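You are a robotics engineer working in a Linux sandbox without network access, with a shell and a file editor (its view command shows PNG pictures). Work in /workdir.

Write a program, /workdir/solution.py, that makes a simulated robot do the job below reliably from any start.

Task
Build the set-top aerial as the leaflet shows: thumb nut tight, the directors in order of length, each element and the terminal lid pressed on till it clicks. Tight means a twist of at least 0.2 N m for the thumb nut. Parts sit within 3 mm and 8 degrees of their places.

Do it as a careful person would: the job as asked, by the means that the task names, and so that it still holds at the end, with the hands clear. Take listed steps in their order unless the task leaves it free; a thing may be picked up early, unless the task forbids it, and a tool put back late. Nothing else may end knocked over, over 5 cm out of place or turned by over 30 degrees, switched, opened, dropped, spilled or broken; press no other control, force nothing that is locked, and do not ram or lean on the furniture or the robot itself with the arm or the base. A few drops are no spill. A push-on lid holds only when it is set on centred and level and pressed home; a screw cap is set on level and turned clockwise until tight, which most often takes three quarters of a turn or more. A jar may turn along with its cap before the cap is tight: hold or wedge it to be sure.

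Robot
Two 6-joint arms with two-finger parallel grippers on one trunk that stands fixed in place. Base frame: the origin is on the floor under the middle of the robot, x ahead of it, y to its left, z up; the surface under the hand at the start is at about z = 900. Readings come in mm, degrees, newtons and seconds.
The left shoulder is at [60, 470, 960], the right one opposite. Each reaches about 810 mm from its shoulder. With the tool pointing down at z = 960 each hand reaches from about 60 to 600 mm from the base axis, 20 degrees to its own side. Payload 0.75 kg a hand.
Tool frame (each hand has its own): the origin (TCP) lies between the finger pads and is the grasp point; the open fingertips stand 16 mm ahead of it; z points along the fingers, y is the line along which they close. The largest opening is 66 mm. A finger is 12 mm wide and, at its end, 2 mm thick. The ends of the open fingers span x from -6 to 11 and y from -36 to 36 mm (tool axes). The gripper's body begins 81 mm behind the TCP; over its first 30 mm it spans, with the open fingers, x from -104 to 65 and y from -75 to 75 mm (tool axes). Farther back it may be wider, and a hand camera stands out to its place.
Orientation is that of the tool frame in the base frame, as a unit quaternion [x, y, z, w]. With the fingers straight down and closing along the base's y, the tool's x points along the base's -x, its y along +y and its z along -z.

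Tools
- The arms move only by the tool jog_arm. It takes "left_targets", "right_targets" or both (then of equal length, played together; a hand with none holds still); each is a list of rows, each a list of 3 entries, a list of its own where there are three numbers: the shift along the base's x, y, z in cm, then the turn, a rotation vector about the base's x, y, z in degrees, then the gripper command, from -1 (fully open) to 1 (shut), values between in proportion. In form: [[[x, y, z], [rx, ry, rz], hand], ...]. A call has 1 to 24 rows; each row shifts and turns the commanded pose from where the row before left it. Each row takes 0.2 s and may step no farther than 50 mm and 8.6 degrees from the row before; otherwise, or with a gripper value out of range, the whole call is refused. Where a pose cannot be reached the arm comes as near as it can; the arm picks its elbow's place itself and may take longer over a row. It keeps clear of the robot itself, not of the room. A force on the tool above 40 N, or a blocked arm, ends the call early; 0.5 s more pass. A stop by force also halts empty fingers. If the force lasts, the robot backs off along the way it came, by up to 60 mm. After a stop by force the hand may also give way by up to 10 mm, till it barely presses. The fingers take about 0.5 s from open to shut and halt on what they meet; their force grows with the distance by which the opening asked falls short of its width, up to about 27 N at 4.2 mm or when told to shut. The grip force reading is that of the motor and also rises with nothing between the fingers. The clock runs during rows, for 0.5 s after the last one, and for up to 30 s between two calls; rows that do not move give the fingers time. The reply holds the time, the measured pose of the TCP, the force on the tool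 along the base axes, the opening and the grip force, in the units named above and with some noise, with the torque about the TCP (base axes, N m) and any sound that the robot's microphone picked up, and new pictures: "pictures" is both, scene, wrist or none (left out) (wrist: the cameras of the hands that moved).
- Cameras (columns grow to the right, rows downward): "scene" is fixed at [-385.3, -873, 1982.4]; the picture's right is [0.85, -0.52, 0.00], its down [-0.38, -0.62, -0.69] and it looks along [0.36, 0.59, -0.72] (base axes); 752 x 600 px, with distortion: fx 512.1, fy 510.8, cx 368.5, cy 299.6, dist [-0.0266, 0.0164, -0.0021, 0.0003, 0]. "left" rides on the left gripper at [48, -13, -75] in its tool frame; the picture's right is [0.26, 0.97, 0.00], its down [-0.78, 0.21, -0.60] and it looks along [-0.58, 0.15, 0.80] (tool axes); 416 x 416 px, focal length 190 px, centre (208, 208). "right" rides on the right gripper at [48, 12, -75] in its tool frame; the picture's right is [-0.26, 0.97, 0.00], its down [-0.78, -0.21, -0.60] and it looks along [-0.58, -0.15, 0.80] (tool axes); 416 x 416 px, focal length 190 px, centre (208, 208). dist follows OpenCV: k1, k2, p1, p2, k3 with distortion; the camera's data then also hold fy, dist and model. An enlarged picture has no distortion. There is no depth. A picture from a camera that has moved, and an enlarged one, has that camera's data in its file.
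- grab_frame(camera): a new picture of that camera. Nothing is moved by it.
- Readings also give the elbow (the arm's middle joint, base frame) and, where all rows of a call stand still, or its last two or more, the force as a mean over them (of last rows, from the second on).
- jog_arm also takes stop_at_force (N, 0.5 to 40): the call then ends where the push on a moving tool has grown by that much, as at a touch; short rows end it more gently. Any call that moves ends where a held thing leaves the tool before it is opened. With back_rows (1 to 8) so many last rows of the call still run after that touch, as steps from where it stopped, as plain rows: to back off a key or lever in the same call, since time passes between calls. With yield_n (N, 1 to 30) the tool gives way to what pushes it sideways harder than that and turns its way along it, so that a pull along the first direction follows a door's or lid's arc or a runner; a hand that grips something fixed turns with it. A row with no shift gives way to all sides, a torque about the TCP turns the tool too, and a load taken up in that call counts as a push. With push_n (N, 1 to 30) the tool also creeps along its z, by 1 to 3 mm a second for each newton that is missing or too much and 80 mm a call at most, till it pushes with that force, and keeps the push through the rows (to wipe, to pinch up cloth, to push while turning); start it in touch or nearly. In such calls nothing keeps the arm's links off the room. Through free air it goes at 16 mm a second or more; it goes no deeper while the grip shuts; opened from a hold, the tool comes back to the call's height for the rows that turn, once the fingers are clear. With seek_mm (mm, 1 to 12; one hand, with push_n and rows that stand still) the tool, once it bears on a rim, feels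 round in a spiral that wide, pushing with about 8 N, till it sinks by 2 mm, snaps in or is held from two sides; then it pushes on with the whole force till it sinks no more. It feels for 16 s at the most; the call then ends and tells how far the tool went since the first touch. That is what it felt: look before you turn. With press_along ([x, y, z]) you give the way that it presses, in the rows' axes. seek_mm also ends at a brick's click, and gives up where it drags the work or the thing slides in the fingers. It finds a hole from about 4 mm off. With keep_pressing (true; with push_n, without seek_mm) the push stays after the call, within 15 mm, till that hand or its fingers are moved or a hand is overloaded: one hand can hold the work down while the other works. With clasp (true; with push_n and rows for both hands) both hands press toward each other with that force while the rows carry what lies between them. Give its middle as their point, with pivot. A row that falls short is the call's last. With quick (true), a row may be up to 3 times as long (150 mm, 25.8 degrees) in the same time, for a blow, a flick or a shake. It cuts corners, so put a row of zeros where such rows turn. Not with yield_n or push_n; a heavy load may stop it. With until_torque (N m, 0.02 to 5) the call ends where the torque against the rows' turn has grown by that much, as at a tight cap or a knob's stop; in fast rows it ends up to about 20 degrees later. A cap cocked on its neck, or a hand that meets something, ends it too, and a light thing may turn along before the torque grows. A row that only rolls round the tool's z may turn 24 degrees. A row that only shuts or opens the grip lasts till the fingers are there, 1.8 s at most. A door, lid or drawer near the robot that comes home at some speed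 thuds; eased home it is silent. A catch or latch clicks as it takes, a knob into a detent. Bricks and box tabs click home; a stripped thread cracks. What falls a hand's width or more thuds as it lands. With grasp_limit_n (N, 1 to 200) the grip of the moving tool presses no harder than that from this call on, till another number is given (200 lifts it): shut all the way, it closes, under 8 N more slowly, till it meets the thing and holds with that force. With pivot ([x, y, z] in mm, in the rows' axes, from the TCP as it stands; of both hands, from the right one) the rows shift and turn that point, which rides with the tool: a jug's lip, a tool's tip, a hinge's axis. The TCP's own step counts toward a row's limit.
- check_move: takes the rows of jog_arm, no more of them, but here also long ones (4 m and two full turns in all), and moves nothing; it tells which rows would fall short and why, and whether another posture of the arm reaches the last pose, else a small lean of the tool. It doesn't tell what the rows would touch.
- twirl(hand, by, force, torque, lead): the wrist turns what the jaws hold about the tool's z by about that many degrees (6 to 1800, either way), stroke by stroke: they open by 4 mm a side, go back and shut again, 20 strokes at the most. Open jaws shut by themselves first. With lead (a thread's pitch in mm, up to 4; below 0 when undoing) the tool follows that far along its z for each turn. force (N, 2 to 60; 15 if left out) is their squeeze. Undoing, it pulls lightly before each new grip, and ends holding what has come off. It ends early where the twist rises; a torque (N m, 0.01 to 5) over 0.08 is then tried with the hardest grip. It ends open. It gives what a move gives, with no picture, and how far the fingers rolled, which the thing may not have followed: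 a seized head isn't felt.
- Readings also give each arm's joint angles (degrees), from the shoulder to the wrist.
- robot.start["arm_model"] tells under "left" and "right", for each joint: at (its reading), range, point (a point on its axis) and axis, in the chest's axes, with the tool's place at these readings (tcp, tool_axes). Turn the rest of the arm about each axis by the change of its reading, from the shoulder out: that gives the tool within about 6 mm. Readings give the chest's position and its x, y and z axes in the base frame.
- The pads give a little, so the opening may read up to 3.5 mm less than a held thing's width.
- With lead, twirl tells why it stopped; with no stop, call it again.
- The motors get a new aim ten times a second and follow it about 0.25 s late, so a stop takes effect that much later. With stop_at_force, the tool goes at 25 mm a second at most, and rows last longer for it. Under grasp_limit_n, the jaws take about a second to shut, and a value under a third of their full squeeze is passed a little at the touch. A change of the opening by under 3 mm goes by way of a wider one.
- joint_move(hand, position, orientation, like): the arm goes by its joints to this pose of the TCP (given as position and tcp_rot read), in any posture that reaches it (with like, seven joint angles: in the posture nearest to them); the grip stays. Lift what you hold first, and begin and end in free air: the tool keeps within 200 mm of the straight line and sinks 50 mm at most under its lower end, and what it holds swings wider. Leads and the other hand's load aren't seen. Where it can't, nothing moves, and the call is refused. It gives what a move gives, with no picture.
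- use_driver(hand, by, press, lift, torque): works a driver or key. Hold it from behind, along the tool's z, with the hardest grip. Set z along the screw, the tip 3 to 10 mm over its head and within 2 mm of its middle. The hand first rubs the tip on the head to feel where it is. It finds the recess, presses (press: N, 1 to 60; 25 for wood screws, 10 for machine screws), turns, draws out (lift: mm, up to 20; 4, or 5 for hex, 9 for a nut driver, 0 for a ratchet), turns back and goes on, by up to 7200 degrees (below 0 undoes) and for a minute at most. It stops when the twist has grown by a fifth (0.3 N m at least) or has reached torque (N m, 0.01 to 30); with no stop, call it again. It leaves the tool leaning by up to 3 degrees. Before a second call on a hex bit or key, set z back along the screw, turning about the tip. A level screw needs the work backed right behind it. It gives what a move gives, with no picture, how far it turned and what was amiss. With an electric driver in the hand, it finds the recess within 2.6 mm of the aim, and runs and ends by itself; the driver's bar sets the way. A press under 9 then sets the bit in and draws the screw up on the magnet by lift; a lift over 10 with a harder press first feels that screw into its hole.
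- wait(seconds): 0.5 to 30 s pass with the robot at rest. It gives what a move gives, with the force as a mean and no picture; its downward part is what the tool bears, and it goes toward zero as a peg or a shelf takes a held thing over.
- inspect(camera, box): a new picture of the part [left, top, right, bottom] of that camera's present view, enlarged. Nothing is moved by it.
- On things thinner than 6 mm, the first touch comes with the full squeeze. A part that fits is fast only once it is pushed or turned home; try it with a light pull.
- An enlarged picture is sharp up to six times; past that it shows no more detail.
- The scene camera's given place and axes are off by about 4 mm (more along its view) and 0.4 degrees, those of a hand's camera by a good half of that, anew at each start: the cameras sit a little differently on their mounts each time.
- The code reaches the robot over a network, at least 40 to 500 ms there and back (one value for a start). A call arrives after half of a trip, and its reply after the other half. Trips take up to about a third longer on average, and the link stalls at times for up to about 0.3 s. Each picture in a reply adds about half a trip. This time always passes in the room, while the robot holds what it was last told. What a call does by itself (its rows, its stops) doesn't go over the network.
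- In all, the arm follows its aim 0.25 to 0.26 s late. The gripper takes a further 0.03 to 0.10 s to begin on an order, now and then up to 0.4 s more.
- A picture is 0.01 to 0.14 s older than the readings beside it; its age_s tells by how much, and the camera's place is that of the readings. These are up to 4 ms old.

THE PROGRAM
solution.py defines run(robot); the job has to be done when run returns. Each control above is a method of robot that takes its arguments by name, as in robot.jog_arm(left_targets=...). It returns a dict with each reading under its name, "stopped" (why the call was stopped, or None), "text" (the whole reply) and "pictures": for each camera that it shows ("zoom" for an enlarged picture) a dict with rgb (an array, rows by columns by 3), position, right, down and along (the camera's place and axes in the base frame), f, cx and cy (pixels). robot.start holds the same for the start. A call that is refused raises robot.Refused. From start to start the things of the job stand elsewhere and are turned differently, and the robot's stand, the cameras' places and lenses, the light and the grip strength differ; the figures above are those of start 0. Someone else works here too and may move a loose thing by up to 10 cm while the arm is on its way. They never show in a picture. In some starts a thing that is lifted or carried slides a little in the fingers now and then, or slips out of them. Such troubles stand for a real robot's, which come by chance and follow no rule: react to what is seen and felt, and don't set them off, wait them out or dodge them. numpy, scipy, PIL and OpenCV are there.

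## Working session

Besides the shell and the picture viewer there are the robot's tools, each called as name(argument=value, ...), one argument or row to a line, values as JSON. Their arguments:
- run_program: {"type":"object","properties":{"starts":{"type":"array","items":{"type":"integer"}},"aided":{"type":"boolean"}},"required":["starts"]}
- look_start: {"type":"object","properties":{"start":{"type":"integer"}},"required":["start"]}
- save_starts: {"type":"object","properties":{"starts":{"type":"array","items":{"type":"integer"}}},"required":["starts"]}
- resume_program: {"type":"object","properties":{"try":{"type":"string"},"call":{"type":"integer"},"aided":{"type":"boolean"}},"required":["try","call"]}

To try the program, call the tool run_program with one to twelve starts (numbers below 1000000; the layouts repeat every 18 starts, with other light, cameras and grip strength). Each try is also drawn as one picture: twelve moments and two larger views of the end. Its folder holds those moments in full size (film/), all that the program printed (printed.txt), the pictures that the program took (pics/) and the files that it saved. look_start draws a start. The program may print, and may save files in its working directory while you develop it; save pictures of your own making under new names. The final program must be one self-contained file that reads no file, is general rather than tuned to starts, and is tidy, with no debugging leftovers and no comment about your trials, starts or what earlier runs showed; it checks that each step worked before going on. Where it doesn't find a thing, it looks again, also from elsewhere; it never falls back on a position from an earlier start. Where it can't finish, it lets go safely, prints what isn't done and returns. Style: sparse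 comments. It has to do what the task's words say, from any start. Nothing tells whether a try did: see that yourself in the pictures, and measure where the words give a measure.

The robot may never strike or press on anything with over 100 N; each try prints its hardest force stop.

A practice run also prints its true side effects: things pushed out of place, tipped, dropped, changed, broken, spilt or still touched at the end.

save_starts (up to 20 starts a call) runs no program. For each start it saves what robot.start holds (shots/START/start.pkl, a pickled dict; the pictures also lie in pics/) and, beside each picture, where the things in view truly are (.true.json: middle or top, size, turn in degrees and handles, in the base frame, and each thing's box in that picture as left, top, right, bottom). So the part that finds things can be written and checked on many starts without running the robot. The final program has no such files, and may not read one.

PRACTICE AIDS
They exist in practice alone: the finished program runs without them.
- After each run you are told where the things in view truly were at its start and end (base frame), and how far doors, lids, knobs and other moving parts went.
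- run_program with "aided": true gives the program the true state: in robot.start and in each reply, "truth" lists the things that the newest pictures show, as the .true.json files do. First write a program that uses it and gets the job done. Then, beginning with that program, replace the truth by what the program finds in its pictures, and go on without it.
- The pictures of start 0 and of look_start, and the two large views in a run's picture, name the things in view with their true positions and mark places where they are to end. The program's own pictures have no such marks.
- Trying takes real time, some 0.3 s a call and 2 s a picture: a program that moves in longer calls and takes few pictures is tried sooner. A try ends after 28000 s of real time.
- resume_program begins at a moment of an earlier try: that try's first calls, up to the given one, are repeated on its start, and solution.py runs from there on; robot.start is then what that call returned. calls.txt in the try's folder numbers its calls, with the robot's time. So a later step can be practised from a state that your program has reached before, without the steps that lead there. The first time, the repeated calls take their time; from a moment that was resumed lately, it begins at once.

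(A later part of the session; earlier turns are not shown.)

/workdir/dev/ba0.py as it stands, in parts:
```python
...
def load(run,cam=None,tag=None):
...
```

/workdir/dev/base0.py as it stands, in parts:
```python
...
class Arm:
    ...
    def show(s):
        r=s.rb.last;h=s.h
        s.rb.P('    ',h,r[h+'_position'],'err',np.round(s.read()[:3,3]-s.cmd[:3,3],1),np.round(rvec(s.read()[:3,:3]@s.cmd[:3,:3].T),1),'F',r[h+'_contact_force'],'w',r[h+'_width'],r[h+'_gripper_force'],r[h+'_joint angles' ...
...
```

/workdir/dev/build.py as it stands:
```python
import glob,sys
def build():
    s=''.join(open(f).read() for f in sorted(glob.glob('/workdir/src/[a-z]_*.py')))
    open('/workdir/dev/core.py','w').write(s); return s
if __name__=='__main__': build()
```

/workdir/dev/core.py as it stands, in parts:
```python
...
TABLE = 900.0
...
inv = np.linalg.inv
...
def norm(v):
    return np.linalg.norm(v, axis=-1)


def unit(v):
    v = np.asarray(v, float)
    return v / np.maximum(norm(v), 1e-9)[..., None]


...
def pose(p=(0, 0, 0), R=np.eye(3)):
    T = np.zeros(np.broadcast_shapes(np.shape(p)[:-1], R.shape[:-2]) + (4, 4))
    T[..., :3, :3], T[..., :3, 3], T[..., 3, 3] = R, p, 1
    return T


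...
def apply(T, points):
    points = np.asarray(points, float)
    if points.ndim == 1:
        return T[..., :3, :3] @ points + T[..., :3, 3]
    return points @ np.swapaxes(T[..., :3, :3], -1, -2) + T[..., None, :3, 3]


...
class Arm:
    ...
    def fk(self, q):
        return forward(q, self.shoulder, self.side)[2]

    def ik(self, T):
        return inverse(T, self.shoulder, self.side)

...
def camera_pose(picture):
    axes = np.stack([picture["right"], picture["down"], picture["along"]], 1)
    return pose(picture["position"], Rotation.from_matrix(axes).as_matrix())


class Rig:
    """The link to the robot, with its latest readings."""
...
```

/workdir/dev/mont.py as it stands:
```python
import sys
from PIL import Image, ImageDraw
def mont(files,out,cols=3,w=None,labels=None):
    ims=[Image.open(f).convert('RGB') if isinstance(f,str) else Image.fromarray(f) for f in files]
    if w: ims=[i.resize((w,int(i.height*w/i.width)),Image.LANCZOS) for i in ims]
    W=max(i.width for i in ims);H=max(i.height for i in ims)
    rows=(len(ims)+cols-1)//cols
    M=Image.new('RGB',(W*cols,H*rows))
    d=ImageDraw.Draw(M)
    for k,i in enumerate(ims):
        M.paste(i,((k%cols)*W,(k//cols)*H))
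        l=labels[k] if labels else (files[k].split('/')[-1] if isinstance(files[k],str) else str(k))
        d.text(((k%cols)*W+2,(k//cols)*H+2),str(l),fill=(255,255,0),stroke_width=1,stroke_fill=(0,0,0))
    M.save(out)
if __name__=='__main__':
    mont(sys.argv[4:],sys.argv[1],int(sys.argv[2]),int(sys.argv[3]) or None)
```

View /workdir/start0/pics/000_scene.png

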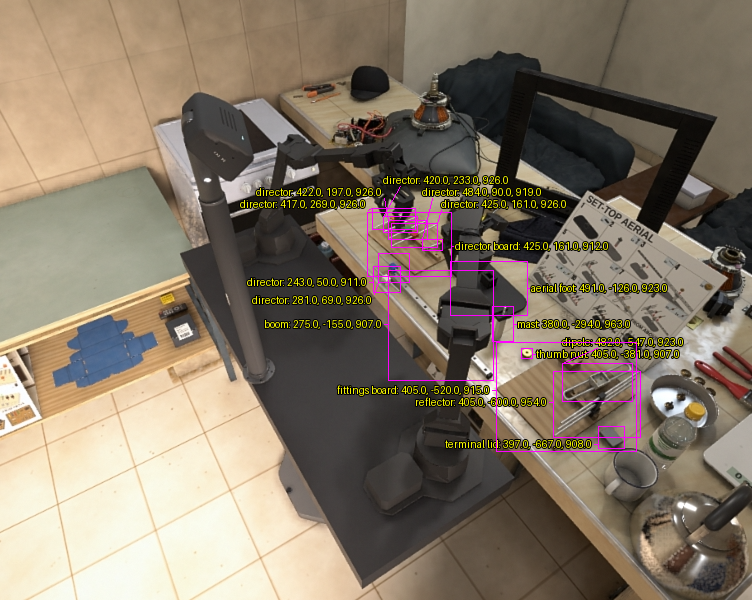

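```bash
cd /workdir; python - <<'E'
import pickle,glob
fs=sorted(glob.glob('runs/008_start0/rec/*.pkl'))
d=pickle.load(open(fs[0],'rb'))
print({k:v for k,v in d.items() if k!='state'})
d=pickle.load(open(fs[-1],'rb'))
print({k:v for k,v in d.items() if k!='state'})
print({k:v for k,v in d['state'].items() if k!='truth'})
s=pickle.load(open('runs/008_start0/start.pkl','rb'))
print(s.keys()); print({k:v for k,v in s['pictures']['scene'].items() if k!='rgb'})
E
cat dev/base0.py | head -60; ls runs/008_start0 runs/004_start0 runs/006_start12
```

```text
{'position': array([ 201.7,  126.1, 1202.4]), 'right': array([-0.4137,  0.9091, -0.049 ]), 'down': array([0.6117, 0.3174, 0.7246]), 'along': array([ 0.6743,  0.2697, -0.6874]), 'f': 189.8, 'cx': 208.0, 'cy': 208.0, 'age_s': 0.118, 'cam': 'left', 'tag': 'cal'}
{'position': array([ 368.5, -653.8, 1210.3]), 'right': array([-0.9669,  0.2538,  0.0275]), 'down': array([0.2161, 0.7565, 0.6172]), 'along': array([ 0.1359,  0.6028, -0.7863]), 'f': 451.6, 'cx': 269.9, 'cy': 495.0, 'age_s': 0.125, 'cam': 'right', 'tag': 'close'}
{'stopped': None, 'time': 71.0, 'left_position': [288.0, 341.0, 1156.2], 'left_tcp_rot': [0.023, 0.98, 0.051, 0.192], 'left_contact_force': [0.8, -1.6, 1.4], 'left_moment': [0.07, 0.0, 0.05], 'left_width': 65.9, 'left_gripper_force': 0.0, 'left_joint angles': [44.0, -25.7, 0.0, 99.5, -19.3, 93.2, 38.0], 'left_elbow': [1.9, 523.8, 1259.2], 'right_position': [380.0, -603.3, 1137.7], 'right_tcp_rot': [0.707, -0.707, -0.019, -0.005], 'right_contact_force': [-4.5, 2.1, -3.7], 'right_moment': [-0.02, -0.15, -0.01], 'right_width': 66.1, 'right_gripper_force': 0.1, 'right_joint angles': [-23.4, 0.7, 0.0, 74.2, 1.4, 106.9, -113.1], 'right_elbow': [119.4, -493.6, 1260.1], 'chest position': [-0.0, -0.0, 960.0], 'chest axes':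 [[1.0, 0.0, 0.0], [0.0, 1.0, 0.0], [0.0, 0.0, 1.0]], "left joints allow a turn about the tool's z of": [210.0, -130.0], "right joints allow a turn about the tool's z of": [280.0, -60.0], 'taken': ''}
dict_keys(['stopped', 'text', 'time', 'left_position', 'left_tcp_rot', 'left_contact_force', 'left_moment', 'left_width', 'left_gripper_force', 'left_joint angles', 'left_elbow', 'right_position', 'right_tcp_rot', 'right_contact_force', 'right_moment', 'right_width', 'right_gripper_force', 'right_joint angles', 'right_elbow', 'chest position', 'chest axes', 'truth', 'pictures', 'arm_model'])
{'position': array([-385.3, -873. , 1982.4]), 'right': array([ 0.852 , -0.5235,  0.    ]), 'down': array([-0.3788, -0.6165, -0.6903]), 'along': array([ 0.3614,  0.5881, -0.7235]), 'f': 512.1, 'cx': 368.5, 'cy': 299.6, 'fy': 510.8, 'dist': array([-0.0266,  0.0164, -0.0021,  0.0003,  0.    ]), 'model': 'radial', 'age_s': 0.127}
import numpy as np, pickle, time, os, cv2
from scipy.spatial.transform import Rotation as Ro
def rot(v): return Ro.from_rotvec(np.asarray(v,float),degrees=True).as_matrix()
def rvec(R): return Ro.from_matrix(R).as_rotvec(degrees=True)
def pose(p=(0,0,0),R=None):
    T=np.eye(4); T[:3,3]=p
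    if R is not None: T[:3,:3]=R
    return T
inv=np.linalg.inv
def unit(v): v=np.asarray(v,float); return v/np.linalg.norm(v)
DOWN=np.diag([-1.,1,-1])
def down(yaw,pitch=0): return rot([0,0,yaw])@DOWN@rot([0,pitch,0])
class Rec:
    def __init__(s,robot):
        s.r=robot; s.n=0; s.last=dict(robot.start); s.log=open('log.txt','w'); os.makedirs('rec',exist_ok=True); s.t0=time.time()
        s.start=robot.start; s.Refused=robot.Refused; s.tag=''
    def P(s,*a): print(*a,file=s.log,flush=True)
    def __getattr__(s,name):
        def f(**k):
            t=time.time()
            r=getattr(s.r,name)(**k); s.n+=1
            s.last.update({a:b for a,b in r.items() if a!='pictures'})
            for cam,p in (r.get('pictures') or {}).items():
                d={a:b for a,b in p.items() if a!='rgb'}; d['cam']=k.get('camera',cam); d['state']={a:b for a,b in s.last.items() if a not in('pictures','text','arm_model')}; d['tag']=s.tag
                cv2.imwrite(f'rec/{s.n:04d}_{d["cam"]}.png',p['rgb'][...,::-1]); pickle.dump(d,open(f'rec/{s.n:04d}_{d["cam"]}.pkl','wb'))
            extra=[l for l in r['text'].split('\n') if not l.startswith(('left_','right_','chest','time','left joints','right joints')) and 'times;' not in l]
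            s.P(s.n,name,s.tag,'rt %.1f'%(time.time()-t),'t',s.last['time'],r.get('stopped') or '',extra or '')
            return r
        return f
class Arm:
    def __init__(s,rb,h):
        s.rb=rb; s.h=h; s.cmd=s.read(); s.g=1-s.rb.last[h+'_width']/33 if s.rb.last[h+'_gripper_force']<3 else 1; s.g=float(np.clip(s.g,-1,1))
    def read(s):
        r=s.rb.last; return pose(r[s.h+'_position'],Ro.from_quat(r[s.h+'_tcp_rot']).as_matrix())
    def go(s,T,step=40,g=None,**k):
        if g is not None: s.g=1-g/33
        d=T[:3,3]-s.cmd[:3,3]; w=rvec(T[:3,:3]@s.cmd[:3,:3].T)
        n=int(max(1,np.ceil(np.linalg.norm(d)/step),np.ceil(np.linalg.norm(w)/8)))
        left=n
        while left:
            m=min(24,left); left-=m
            r=s.rb.jog_arm(**{s.h+'_targets':[[list(d/n/10),list(w/n),s.g]]*m},**k)
            if r['stopped']: s.cmd=s.read(); s.show(); return r
        s.cmd=T.copy(); s.show(); return r
    def show(s):
        r=s.rb.last;h=s.h
        s.rb.P('    ',h,r[h+'_position'],'err',np.round(s.read()[:3,3]-s.cmd[:3,3],1),np.round(rvec(s.read()[:3,:3]@s.cmd[:3,:3].T),1),'F',r[h+'_contact_force'],'w',r[h+'_width'],r[h+'_gripper_force'],r[h+'_joint angles'])
    def by(s,d,**k): return s.go(pose(d)@s.cmd,**k)
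    def grip(s,w,**k): return s.go(s.cmd,g=w,**k)
    def zoom(s,z=1,c=(208,208)):
        hw=208/z; c=np.clip(c,hw,416-hw)
        return s.rb.inspect(camera=s.h,box=[float(c[0]-hw),float(c[1]-hw),float(c[0]+hw),float(c[1]+hw)])['pictures']['zoom']
def proj(p,X):
    X=np.asarray(X,float)-p['position']; z=X@p['along']
    return np.stack([p['cx']+p['f']*(X@p['right'])/z,p['cy']+p['f']*(X@p['down'])/z],-1)
runs/004_start0:
calls.txt
film
film.png
log.txt
pics
printed.txt
rec
solution.py

runs/006_start12:
calls.txt
film
film.png
log.txt
pics
printed.txt
rec
solution.py

runs/008_start0:
calls.pkl
calls.txt
film
film.png
log.txt
pics
printed.txt
rec
solution.py
start.pkl
```

```bash
cd /workdir; cat > src/c_view.py <<'E'


# ---------------------------------------------------------------- pictures and calibration

FINGER = np.array([(s * x, y, z) for s in (-1, 1) for x, y, z in
                   [(5.5, 0, 16), (5.5, 2, 16), (25, 6, -46), (25, 26.5, -57), (17, 7.5, -70), (17, 27, -70)]])


def finger(side, opening):
    return (FINGER + (0, opening / 2, 0)) * (1, side, 1)


class View:
    """A hand camera's picture. Its pose follows the arm's calibration."""

    def __init__(self, arm, picture, opening):
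        self.arm, self.rgb, self.f = arm, picture["rgb"], picture["f"]
        self.centre = np.array([picture["cx"], picture["cy"]])
        self.size = np.array(self.rgb.shape[1::-1])
        self.motors = arm.ik(camera_pose(picture) @ inv(arm.given_mount))
        self.update()
        blocked = np.zeros(self.rgb.shape[:2], np.uint8)
        spread = np.array(list(itertools.product((-3.5, 3.5), repeat=3)))
        for side in (-1, 1):
            corners = (finger(side, opening)[:, None] + spread).reshape(-1, 3)
            self.paint(blocked, apply(self.pose @ inv(arm.mount), corners))
        self.clear = blocked == 0

    def update(self):
        self.pose = self.arm.fk(self.motors + self.arm.errors[:6]) @ self.arm.mount
        self.eye = self.pose[:3, 3]

    def depth(self, points):
        return (points - self.eye) @ self.pose[:3, 2]

    def project(self, points):
        local = (points - self.eye) @ self.pose[:3, :3]
        return self.centre + self.f * local[..., :2] / np.maximum(local[..., 2:], 1.0)

    def local_rays(self, uv):
        xy = (uv - self.centre) / self.f
        return unit(np.concatenate([xy, np.ones_like(xy[..., :1])], -1))

    def rays(self, uv):
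        return self.local_rays(uv) @ self.pose[:3, :3].T

    def paint(self, mask, points, value=1):
        outline = cv2.convexHull(np.clip(self.project(points) - 0.5, -3e4, 3e4).astype(np.float32))
        cv2.fillConvexPoly(mask, np.round(outline * 4).astype(np.int32), value, shift=2)

    def sees(self, uv, border=2):
        inside = np.all((uv > border) & (uv < self.size - border), -1)
        cell = np.clip(uv, 0, self.size - 1).astype(int)
        return inside & self.clear[cell[..., 1], cell[..., 0]]


def sample(image, uv):
    """Bilinear reading of an image at continuous picture coordinates."""
    flat = (uv.reshape(-1, 2) - 0.5).astype(np.float32)
    grid = np.resize(flat, (len(flat) // 1024 + 1, 1024, 2))
    values = cv2.remap(image, grid, None, cv2.INTER_LINEAR, borderMode=cv2.BORDER_REPLICATE)
    return values.reshape((-1,) + image.shape[2:])[:len(flat)].reshape(uv.shape[:-1] + image.shape[2:])


def match_views(views):
    """Rays to the same detail in two views: (view, view, ray, ray) in the cameras' axes."""
    sift, matcher, details = cv2.SIFT_create(contrastThreshold=0.012), cv2.BFMatcher(), []
    for view in views:
        spots, looks = sift.detectAndCompute(cv2.cvtColor(view.rgb, cv2.COLOR_RGB2GRAY), view.clear.astype(np.uint8))
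        details.append((view.local_rays(np.array([s.pt for s in spots]).reshape(-1, 2) + 0.25), looks))
    found = []
    for i, j in itertools.combinations(range(len(views)), 2):
        if min(len(details[i][0]), len(details[j][0])) < 20:
            continue
        pairs = np.array([(a.queryIdx, a.trainIdx) for a, b in matcher.knnMatch(details[i][1], details[j][1], k=2)
                          if a.distance < 0.72 * b.distance], int).reshape(-1, 2)
        found.append((np.full(len(pairs), i), np.full(len(pairs), j),
                      details[i][0][pairs[:, 0]], details[j][0][pairs[:, 1]]))
    return [np.concatenate(column) for column in zip(*found)]


def intersect(views, first, second, ray1, ray2):
    """Where pairs of rays meet, by what angle (in pixels) they miss, and the sine of their parallax."""
    poses = np.array([v.pose for v in views])
    a, b = np.einsum("nij,nj->ni", poses[first, :3, :3], ray1), np.einsum("nij,nj->ni", poses[second, :3, :3], ray2)
    base, normal = poses[second, :3, 3] - poses[first, :3, 3], np.cross(a, b)
    miss = np.sum(base * normal, 1) / np.sqrt(norm(np.cross(base, a)) ** 2 + norm(np.cross(base, b)) ** 2 + 1)
    s, t = (np.sum(np.cross(base, r) * normal, 1) / np.maximum(norm(normal) ** 2, 1e-9) for r in (b, a))
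    points = poses[first, :3, 3] + (a * s[:, None] + base + b * t[:, None]) / 2
    return points, miss * views[0].f, norm(normal) * (np.minimum(s, t) > 60)


def calibrate(arms, views):
    """Fit both arms' errors so that the views agree; returns the points of the room that they show."""
    matches = match_views(views)
    spread = np.tile([0.5, 0.4, 0.4, 3, 3, 3, 2, 2, 2, 0.25, 0.25, 0.25], 2)

    def evaluate(x):
        for arm, errors in zip(arms, x.reshape(2, 12)):
            arm.errors = errors.copy()
        for view in views:
            view.update()
        return intersect(views, *matches)

    def residuals(x):
        points, miss, parallax = evaluate(x)
        return np.r_[miss, (points[level, 2] - TABLE) * parallax[level] * 0.3]

    x = np.zeros(24)
    for tolerance in (12, 8, 5, 3, 2, 1.2, 0.8, 0.5, 0.35, 0.25, 0.25, 0.25):
        points, miss, parallax = evaluate(x)
        keep = np.abs(miss) < 5 * max(tolerance, 1)
        matches = [m[keep] for m in matches]
        level = ((np.abs(points[:, 2] - TABLE) < 3) & (parallax > 0.25) & (tolerance < 0.4))[keep]
        r = residuals(x)
        J = np.stack([(residuals(x + d) - r) / 0.01 for d in np.eye(24) * 0.01], 1)
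        weight = 1 / (1 + (r / tolerance) ** 2) ** 2 / (2 * tolerance) ** 2
        x = x - np.linalg.solve(J.T @ (J * weight[:, None]) + np.diag(spread ** -2.0),
                                J.T @ (weight * r) + x / spread ** 2)
    points, miss, parallax = evaluate(x)
    return points[(np.abs(miss) < 0.4) & (parallax > 0.15)]
E
cat > dev/off.py <<'E'
import sys,glob,pickle,time; sys.path.insert(0,'/workdir/dev')
import build; build.build()
from core import *
import core
from mont import mont
np.set_printoptions(precision=2,suppress=True,linewidth=200)
class Fake:
    def __init__(s,start): s.start=start
def rig_of(run):
    import os
    f=run+'/start.pkl'
    if not os.path.exists(f): f='/workdir/shots/%s/start.pkl'%run.split('start')[-1]
    return Rig(Fake(pickle.load(open(f,'rb'))))
def views_of(run,rig,tag=None,lo=0,hi=99999):
    out=[]
    for x in sorted(glob.glob(run+'/rec/*.pkl')):
        n=int(x.split('/')[-1][:4])
        if not lo<=n<=hi: continue
        d=pickle.load(open(x,'rb'))
        if d['cam']=='scene' or (tag and d['tag']!=tag): continue
        d['rgb']=cv2.imread(x[:-3]+'png')[...,::-1].copy()
        v=View(rig.arms[d['cam']=='right'],d,d['state'][d['cam']+'_width']); v.n=n; v.state=d['state']; out.append(v)
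    return out
E
cat > dev/t_cal.py <<'E'
from off import *
for run in sys.argv[1:]:
    rig=rig_of(run); V=views_of(run,rig,'cal'); t=time.time()
    P=calibrate(rig.arms,V)
    z=P[(abs(P[:,2]-900)<5),2]
    print(run,'%.1fs'%(time.time()-t),len(P),len(z),np.median(z).round(2),z.std().round(2)); print('  ',rig.arms[0].errors,'\n  ',rig.arms[1].errors)
    pickle.dump(([a.errors for a in rig.arms],P),open(run+'/cal.pkl','wb'))
E
export OMP_NUM_THREADS=1; python dev/t_cal.py runs/008_start{0,1,2}
```

```text
runs/008_start0 5.8s 1790 167 900.43 2.21
   [ 0.65 -0.15  0.09 -0.25 -1.88  1.22 -1.77  1.22  0.92  0.27  0.13 -0.02] 
   [-0.63 -0.25  0.16  0.11  1.09  0.21 -1.8  -0.61  0.94  0.26  0.03  0.  ]
runs/008_start1 4.4s 1205 134 900.25 2.28
   [-0.08  0.26 -0.05  1.02 -0.23  2.44 -0.74 -1.23 -0.74  0.05 -0.25  0.  ] 
   [-0.41 -0.19 -0.05  0.38  1.36  2.14 -2.12  1.99 -0.8  -0.08 -0.16 -0.02]
runs/008_start2 3.6s 1280 134 900.02 2.32
   [ 0.83  0.25 -0.03 -0.65 -1.76  1.43 -2.76  2.52  2.38 -0.02  0.09 -0.03] 
   [-0.5  -0.11  0.4  -0.64  1.33 -0.95  0.41  2.26 -0.26  0.06 -0.16 -0.03]
```

```bash
cd /workdir; cat > dev/t1.py <<'E'
from off import *
run='runs/008_start0'
rig=rig_of(run); V=views_of(run,rig,'cal')
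E,P=pickle.load(open(run+'/cal.pkl','rb'))
for a,e in zip(rig.arms,E): a.errors=e
for v in V: v.update()
m=match_views(V); pts,miss,par=intersect(V,*m)
ok=(abs(miss)<.6)&(par>.05)
print(len(miss),ok.sum(),np.median(abs(miss[ok])))
side=np.array([v.arm.side for v in V]); print('cross',(ok&(side[m[0]]!=side[m[1]])).sum())
ims=[]
for i,v in enumerate(V):
    im=v.rgb.copy(); im[~v.clear]=im[~v.clear]//2+(0,0,100)
    for k in (0,1):
        r=m[2+k][ok&(m[k]==i)]; uv=v.centre+v.f*r[:,:2]/r[:,2:]
        for u in uv: cv2.circle(im,tuple(u.astype(int)),2,(0,255,0),-1)
    ims.append(im)
mont(ims[:12],'tmp/a.png',4)
E
python dev/t1.py
```

```text
7975 2548 0.11702188387220139
cross 243
```

View /workdir/tmp/a.png

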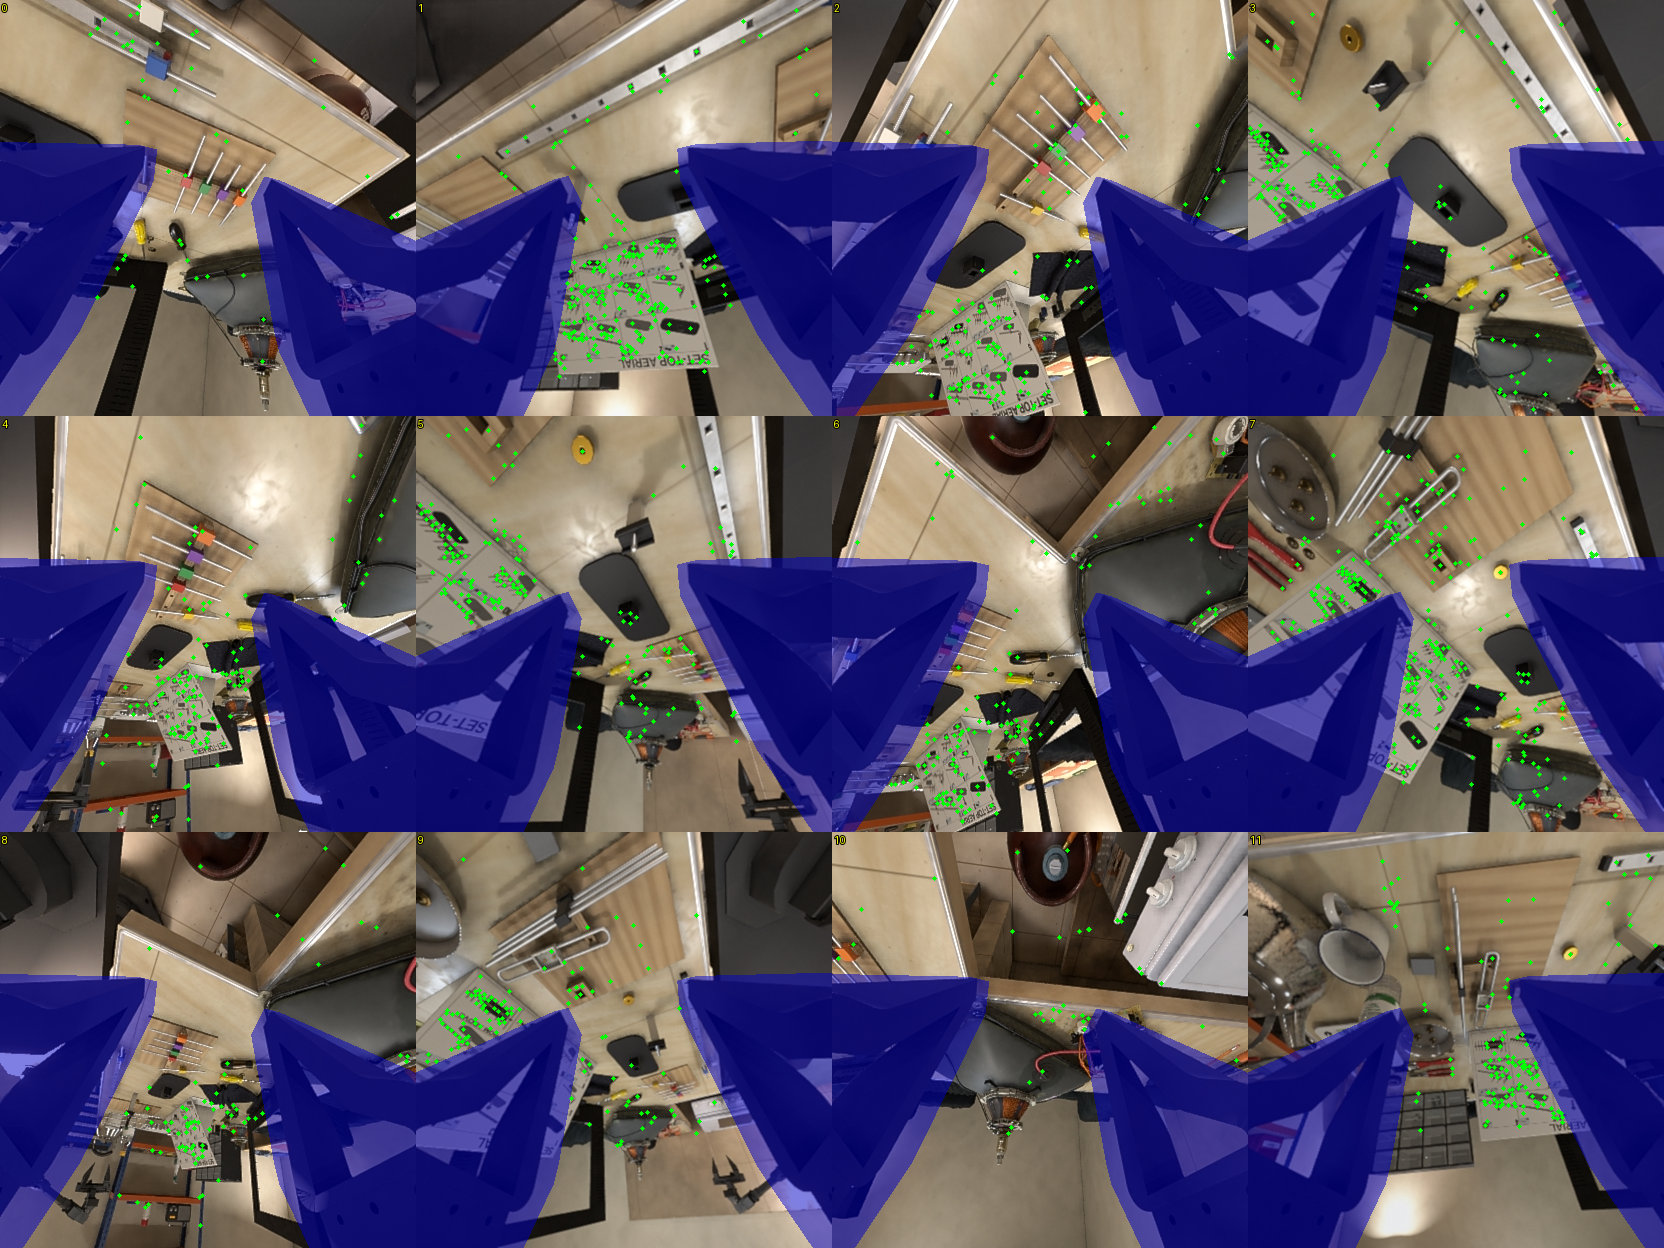

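```bash
cd /workdir; python - <<'E'
import sys,glob; sys.path.insert(0,'dev')
from mont import *
import pickle
for s in (0,10,16):
    fs=[f[:-3]+'png' for f in sorted(glob.glob(f'runs/004_start{s}/rec/*.pkl')) if pickle.load(open(f,'rb'))['f']>200]
    print(len(fs))
    mont(fs,f'tmp/m{s}.png',6,300)
E
```

```text
19
19
19
```

View /workdir/tmp/m16.png

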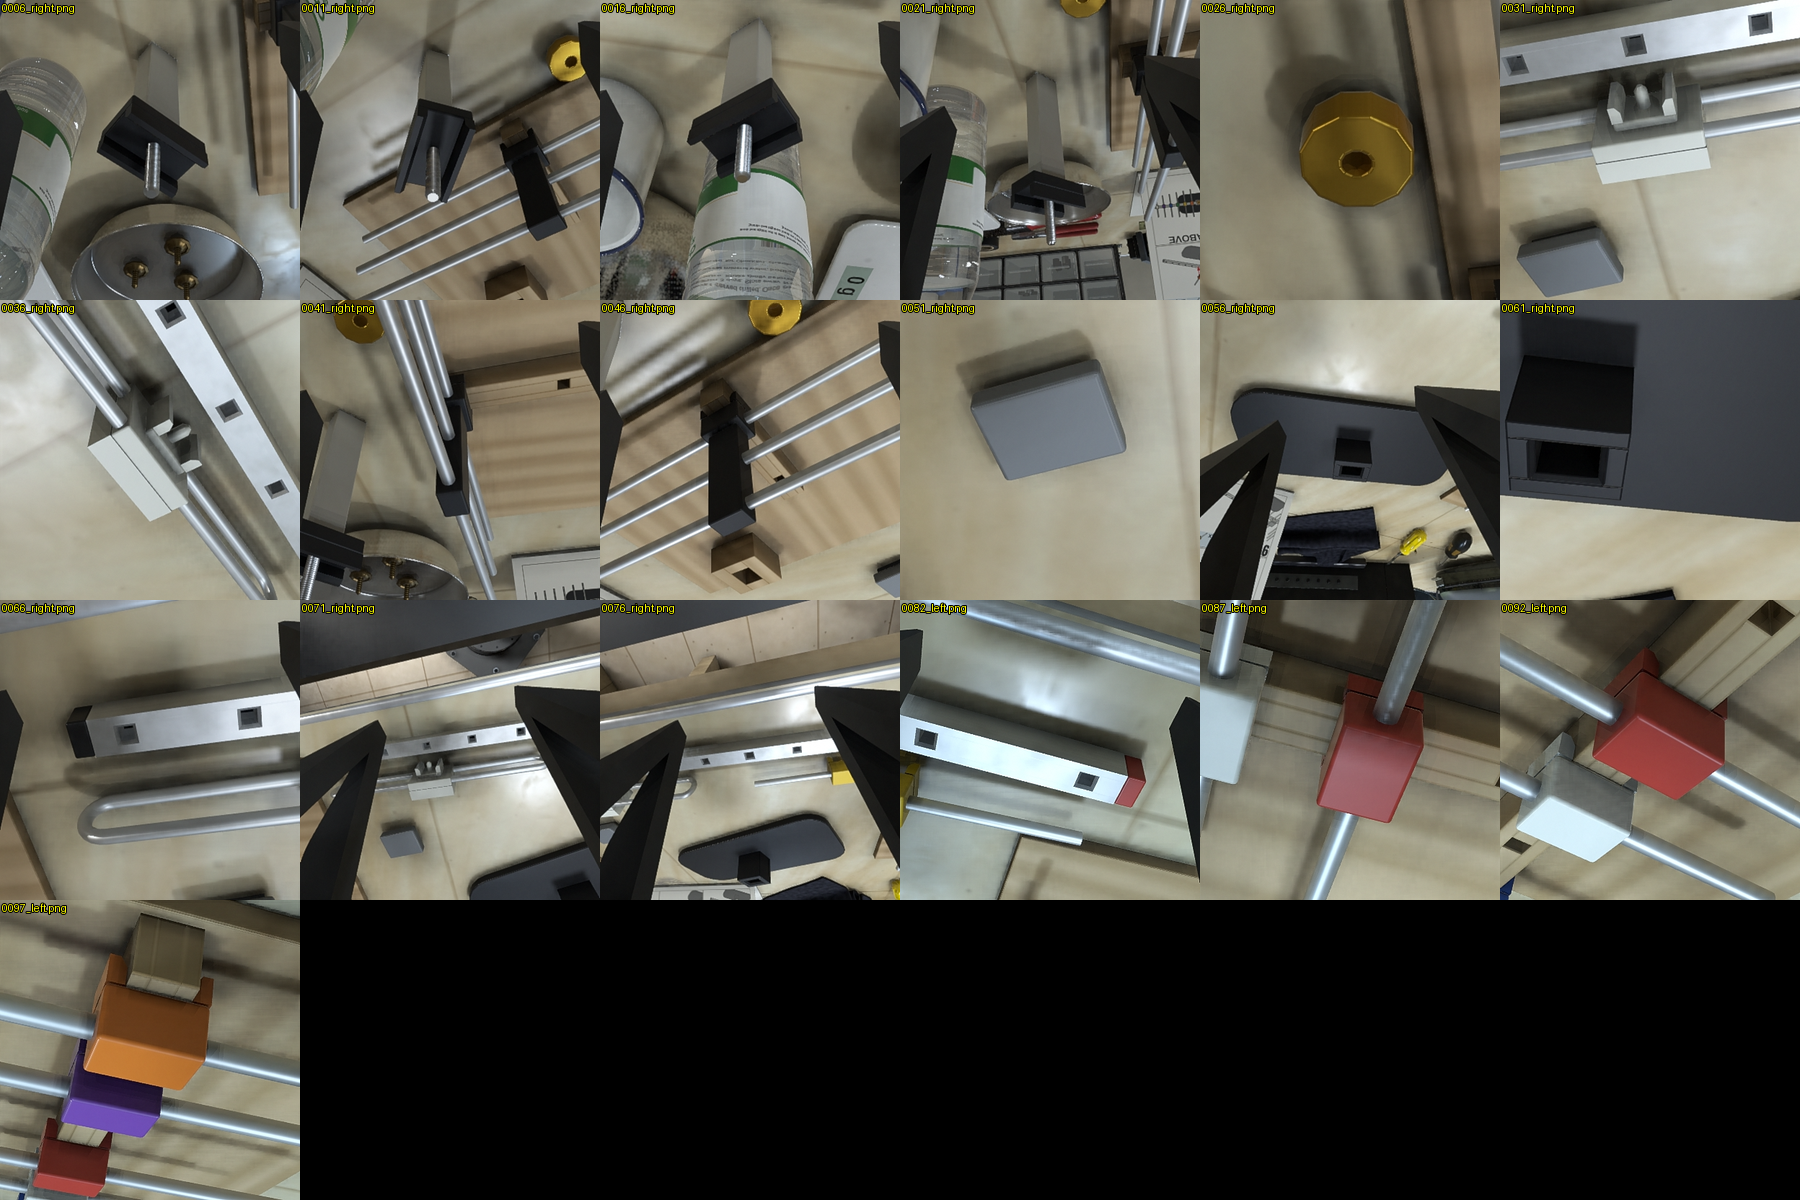

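```bash
cd /workdir; export OMP_NUM_THREADS=1; (python dev/t_cal.py runs/008_start{3,4,5,6} > tmp/c1.txt & python dev/t_cal.py runs/008_start{7,8,10,13,16} > tmp/c2.txt; wait); cat tmp/c1.txt tmp/c2.txt
```

```text
runs/008_start3 4.7s 994 132 899.56 2.45
   [ 0.14  0.07 -0.14  0.65 -1.2   0.4   0.63 -0.37  0.1   0.02  0.05 -0.  ] 
   [ 0.12  0.09  0.06 -1.55  0.04  1.55  1.6  -0.75  0.38 -0.18 -0.05  0.03]
runs/008_start4 5.5s 1255 150 899.96 2.74
   [-0.85  0.02 -0.11  0.13  3.69 -4.21  0.26 -1.95 -0.5   0.09 -0.03  0.05] 
   [ 0.77  0.28 -0.08  0.14 -0.47  3.06 -1.41 -0.76 -1.72  0.11 -0.11  0.03]
runs/008_start5 7.3s 1538 188 900.01 2.09
   [ 1.18  0.11 -0.03 -3.41  0.79 -1.83 -2.5   1.35  0.71 -0.15 -0.02  0.  ] 
   [-0.67 -0.03 -0.1   1.99  2.6   1.39 -1.21 -0.48 -0.32  0.28  0.08  0.01]
runs/008_start6 6.6s 1999 109 901.07 2.09
   [-0.34  0.03 -0.16 -0.42  1.84  2.72  1.05 -0.35  0.37  0.17  0.09 -0.02] 
   [ 0.08 -0.16 -0.1   1.51 -0.77 -0.92  2.    1.87 -1.49  0.23  0.13 -0.02]
runs/008_start7 5.4s 1039 100 901.33 2.24
   [-1.3  -0.03 -0.29  2.99  3.19 -3.09 -0.16  2.2  -0.77 -0.23 -0.17 -0.01] 
   [ 0.44 -0.41 -0.38  2.02 -2.78 -2.84  2.66 -0.28 -2.97  0.02  0.21 -0.01]
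runs/008_start8 4.9s 878 86 900.1 3.11
   [ 1.03  0.18  0.02 -4.91  1.66 -1.59 -1.87  2.68  3.15 -0.21  0.09 -0.02] 
   [ 0.85  0.65 -0.09 -0.99 -2.84 -0.5  -0.85 -1.63  0.61 -0.08  0.    0.02]
runs/008_start10 6.4s 1348 123 900.69 2.83
   [-0.47  0.35 -0.05 -0.3   2.97 -1.51 -1.87 -2.34  1.33  0.29 -0.17  0.05] 
   [ 0.66  0.25 -0.15 -0.81  0.62  1.06 -1.58 -2.93 -0.27  0.3   0.09  0.04]
runs/008_start13 4.8s 1042 118 900.32 2.36
   [ 0.5  -0.03  0.24 -0.15  0.45  1.96 -1.26 -0.55  1.66  0.27  0.09 -0.  ] 
   [-0.58  0.21 -0.12  0.77  3.07 -5.47  0.98 -0.88 -2.18 -0.05 -0.05 -0.02]
runs/008_start16 4.1s 1213 111 900.68 2.44
   [-0.21 -0.11 -0.17  1.74 -1.44 -0.11  0.97 -0.68 -1.37  0.12  0.25  0.01] 
   [ 0.46  0.02 -0.17 -2.61  0.87 -1.97 -1.22  1.43  1.57  0.14 -0.01 -0.04]
```

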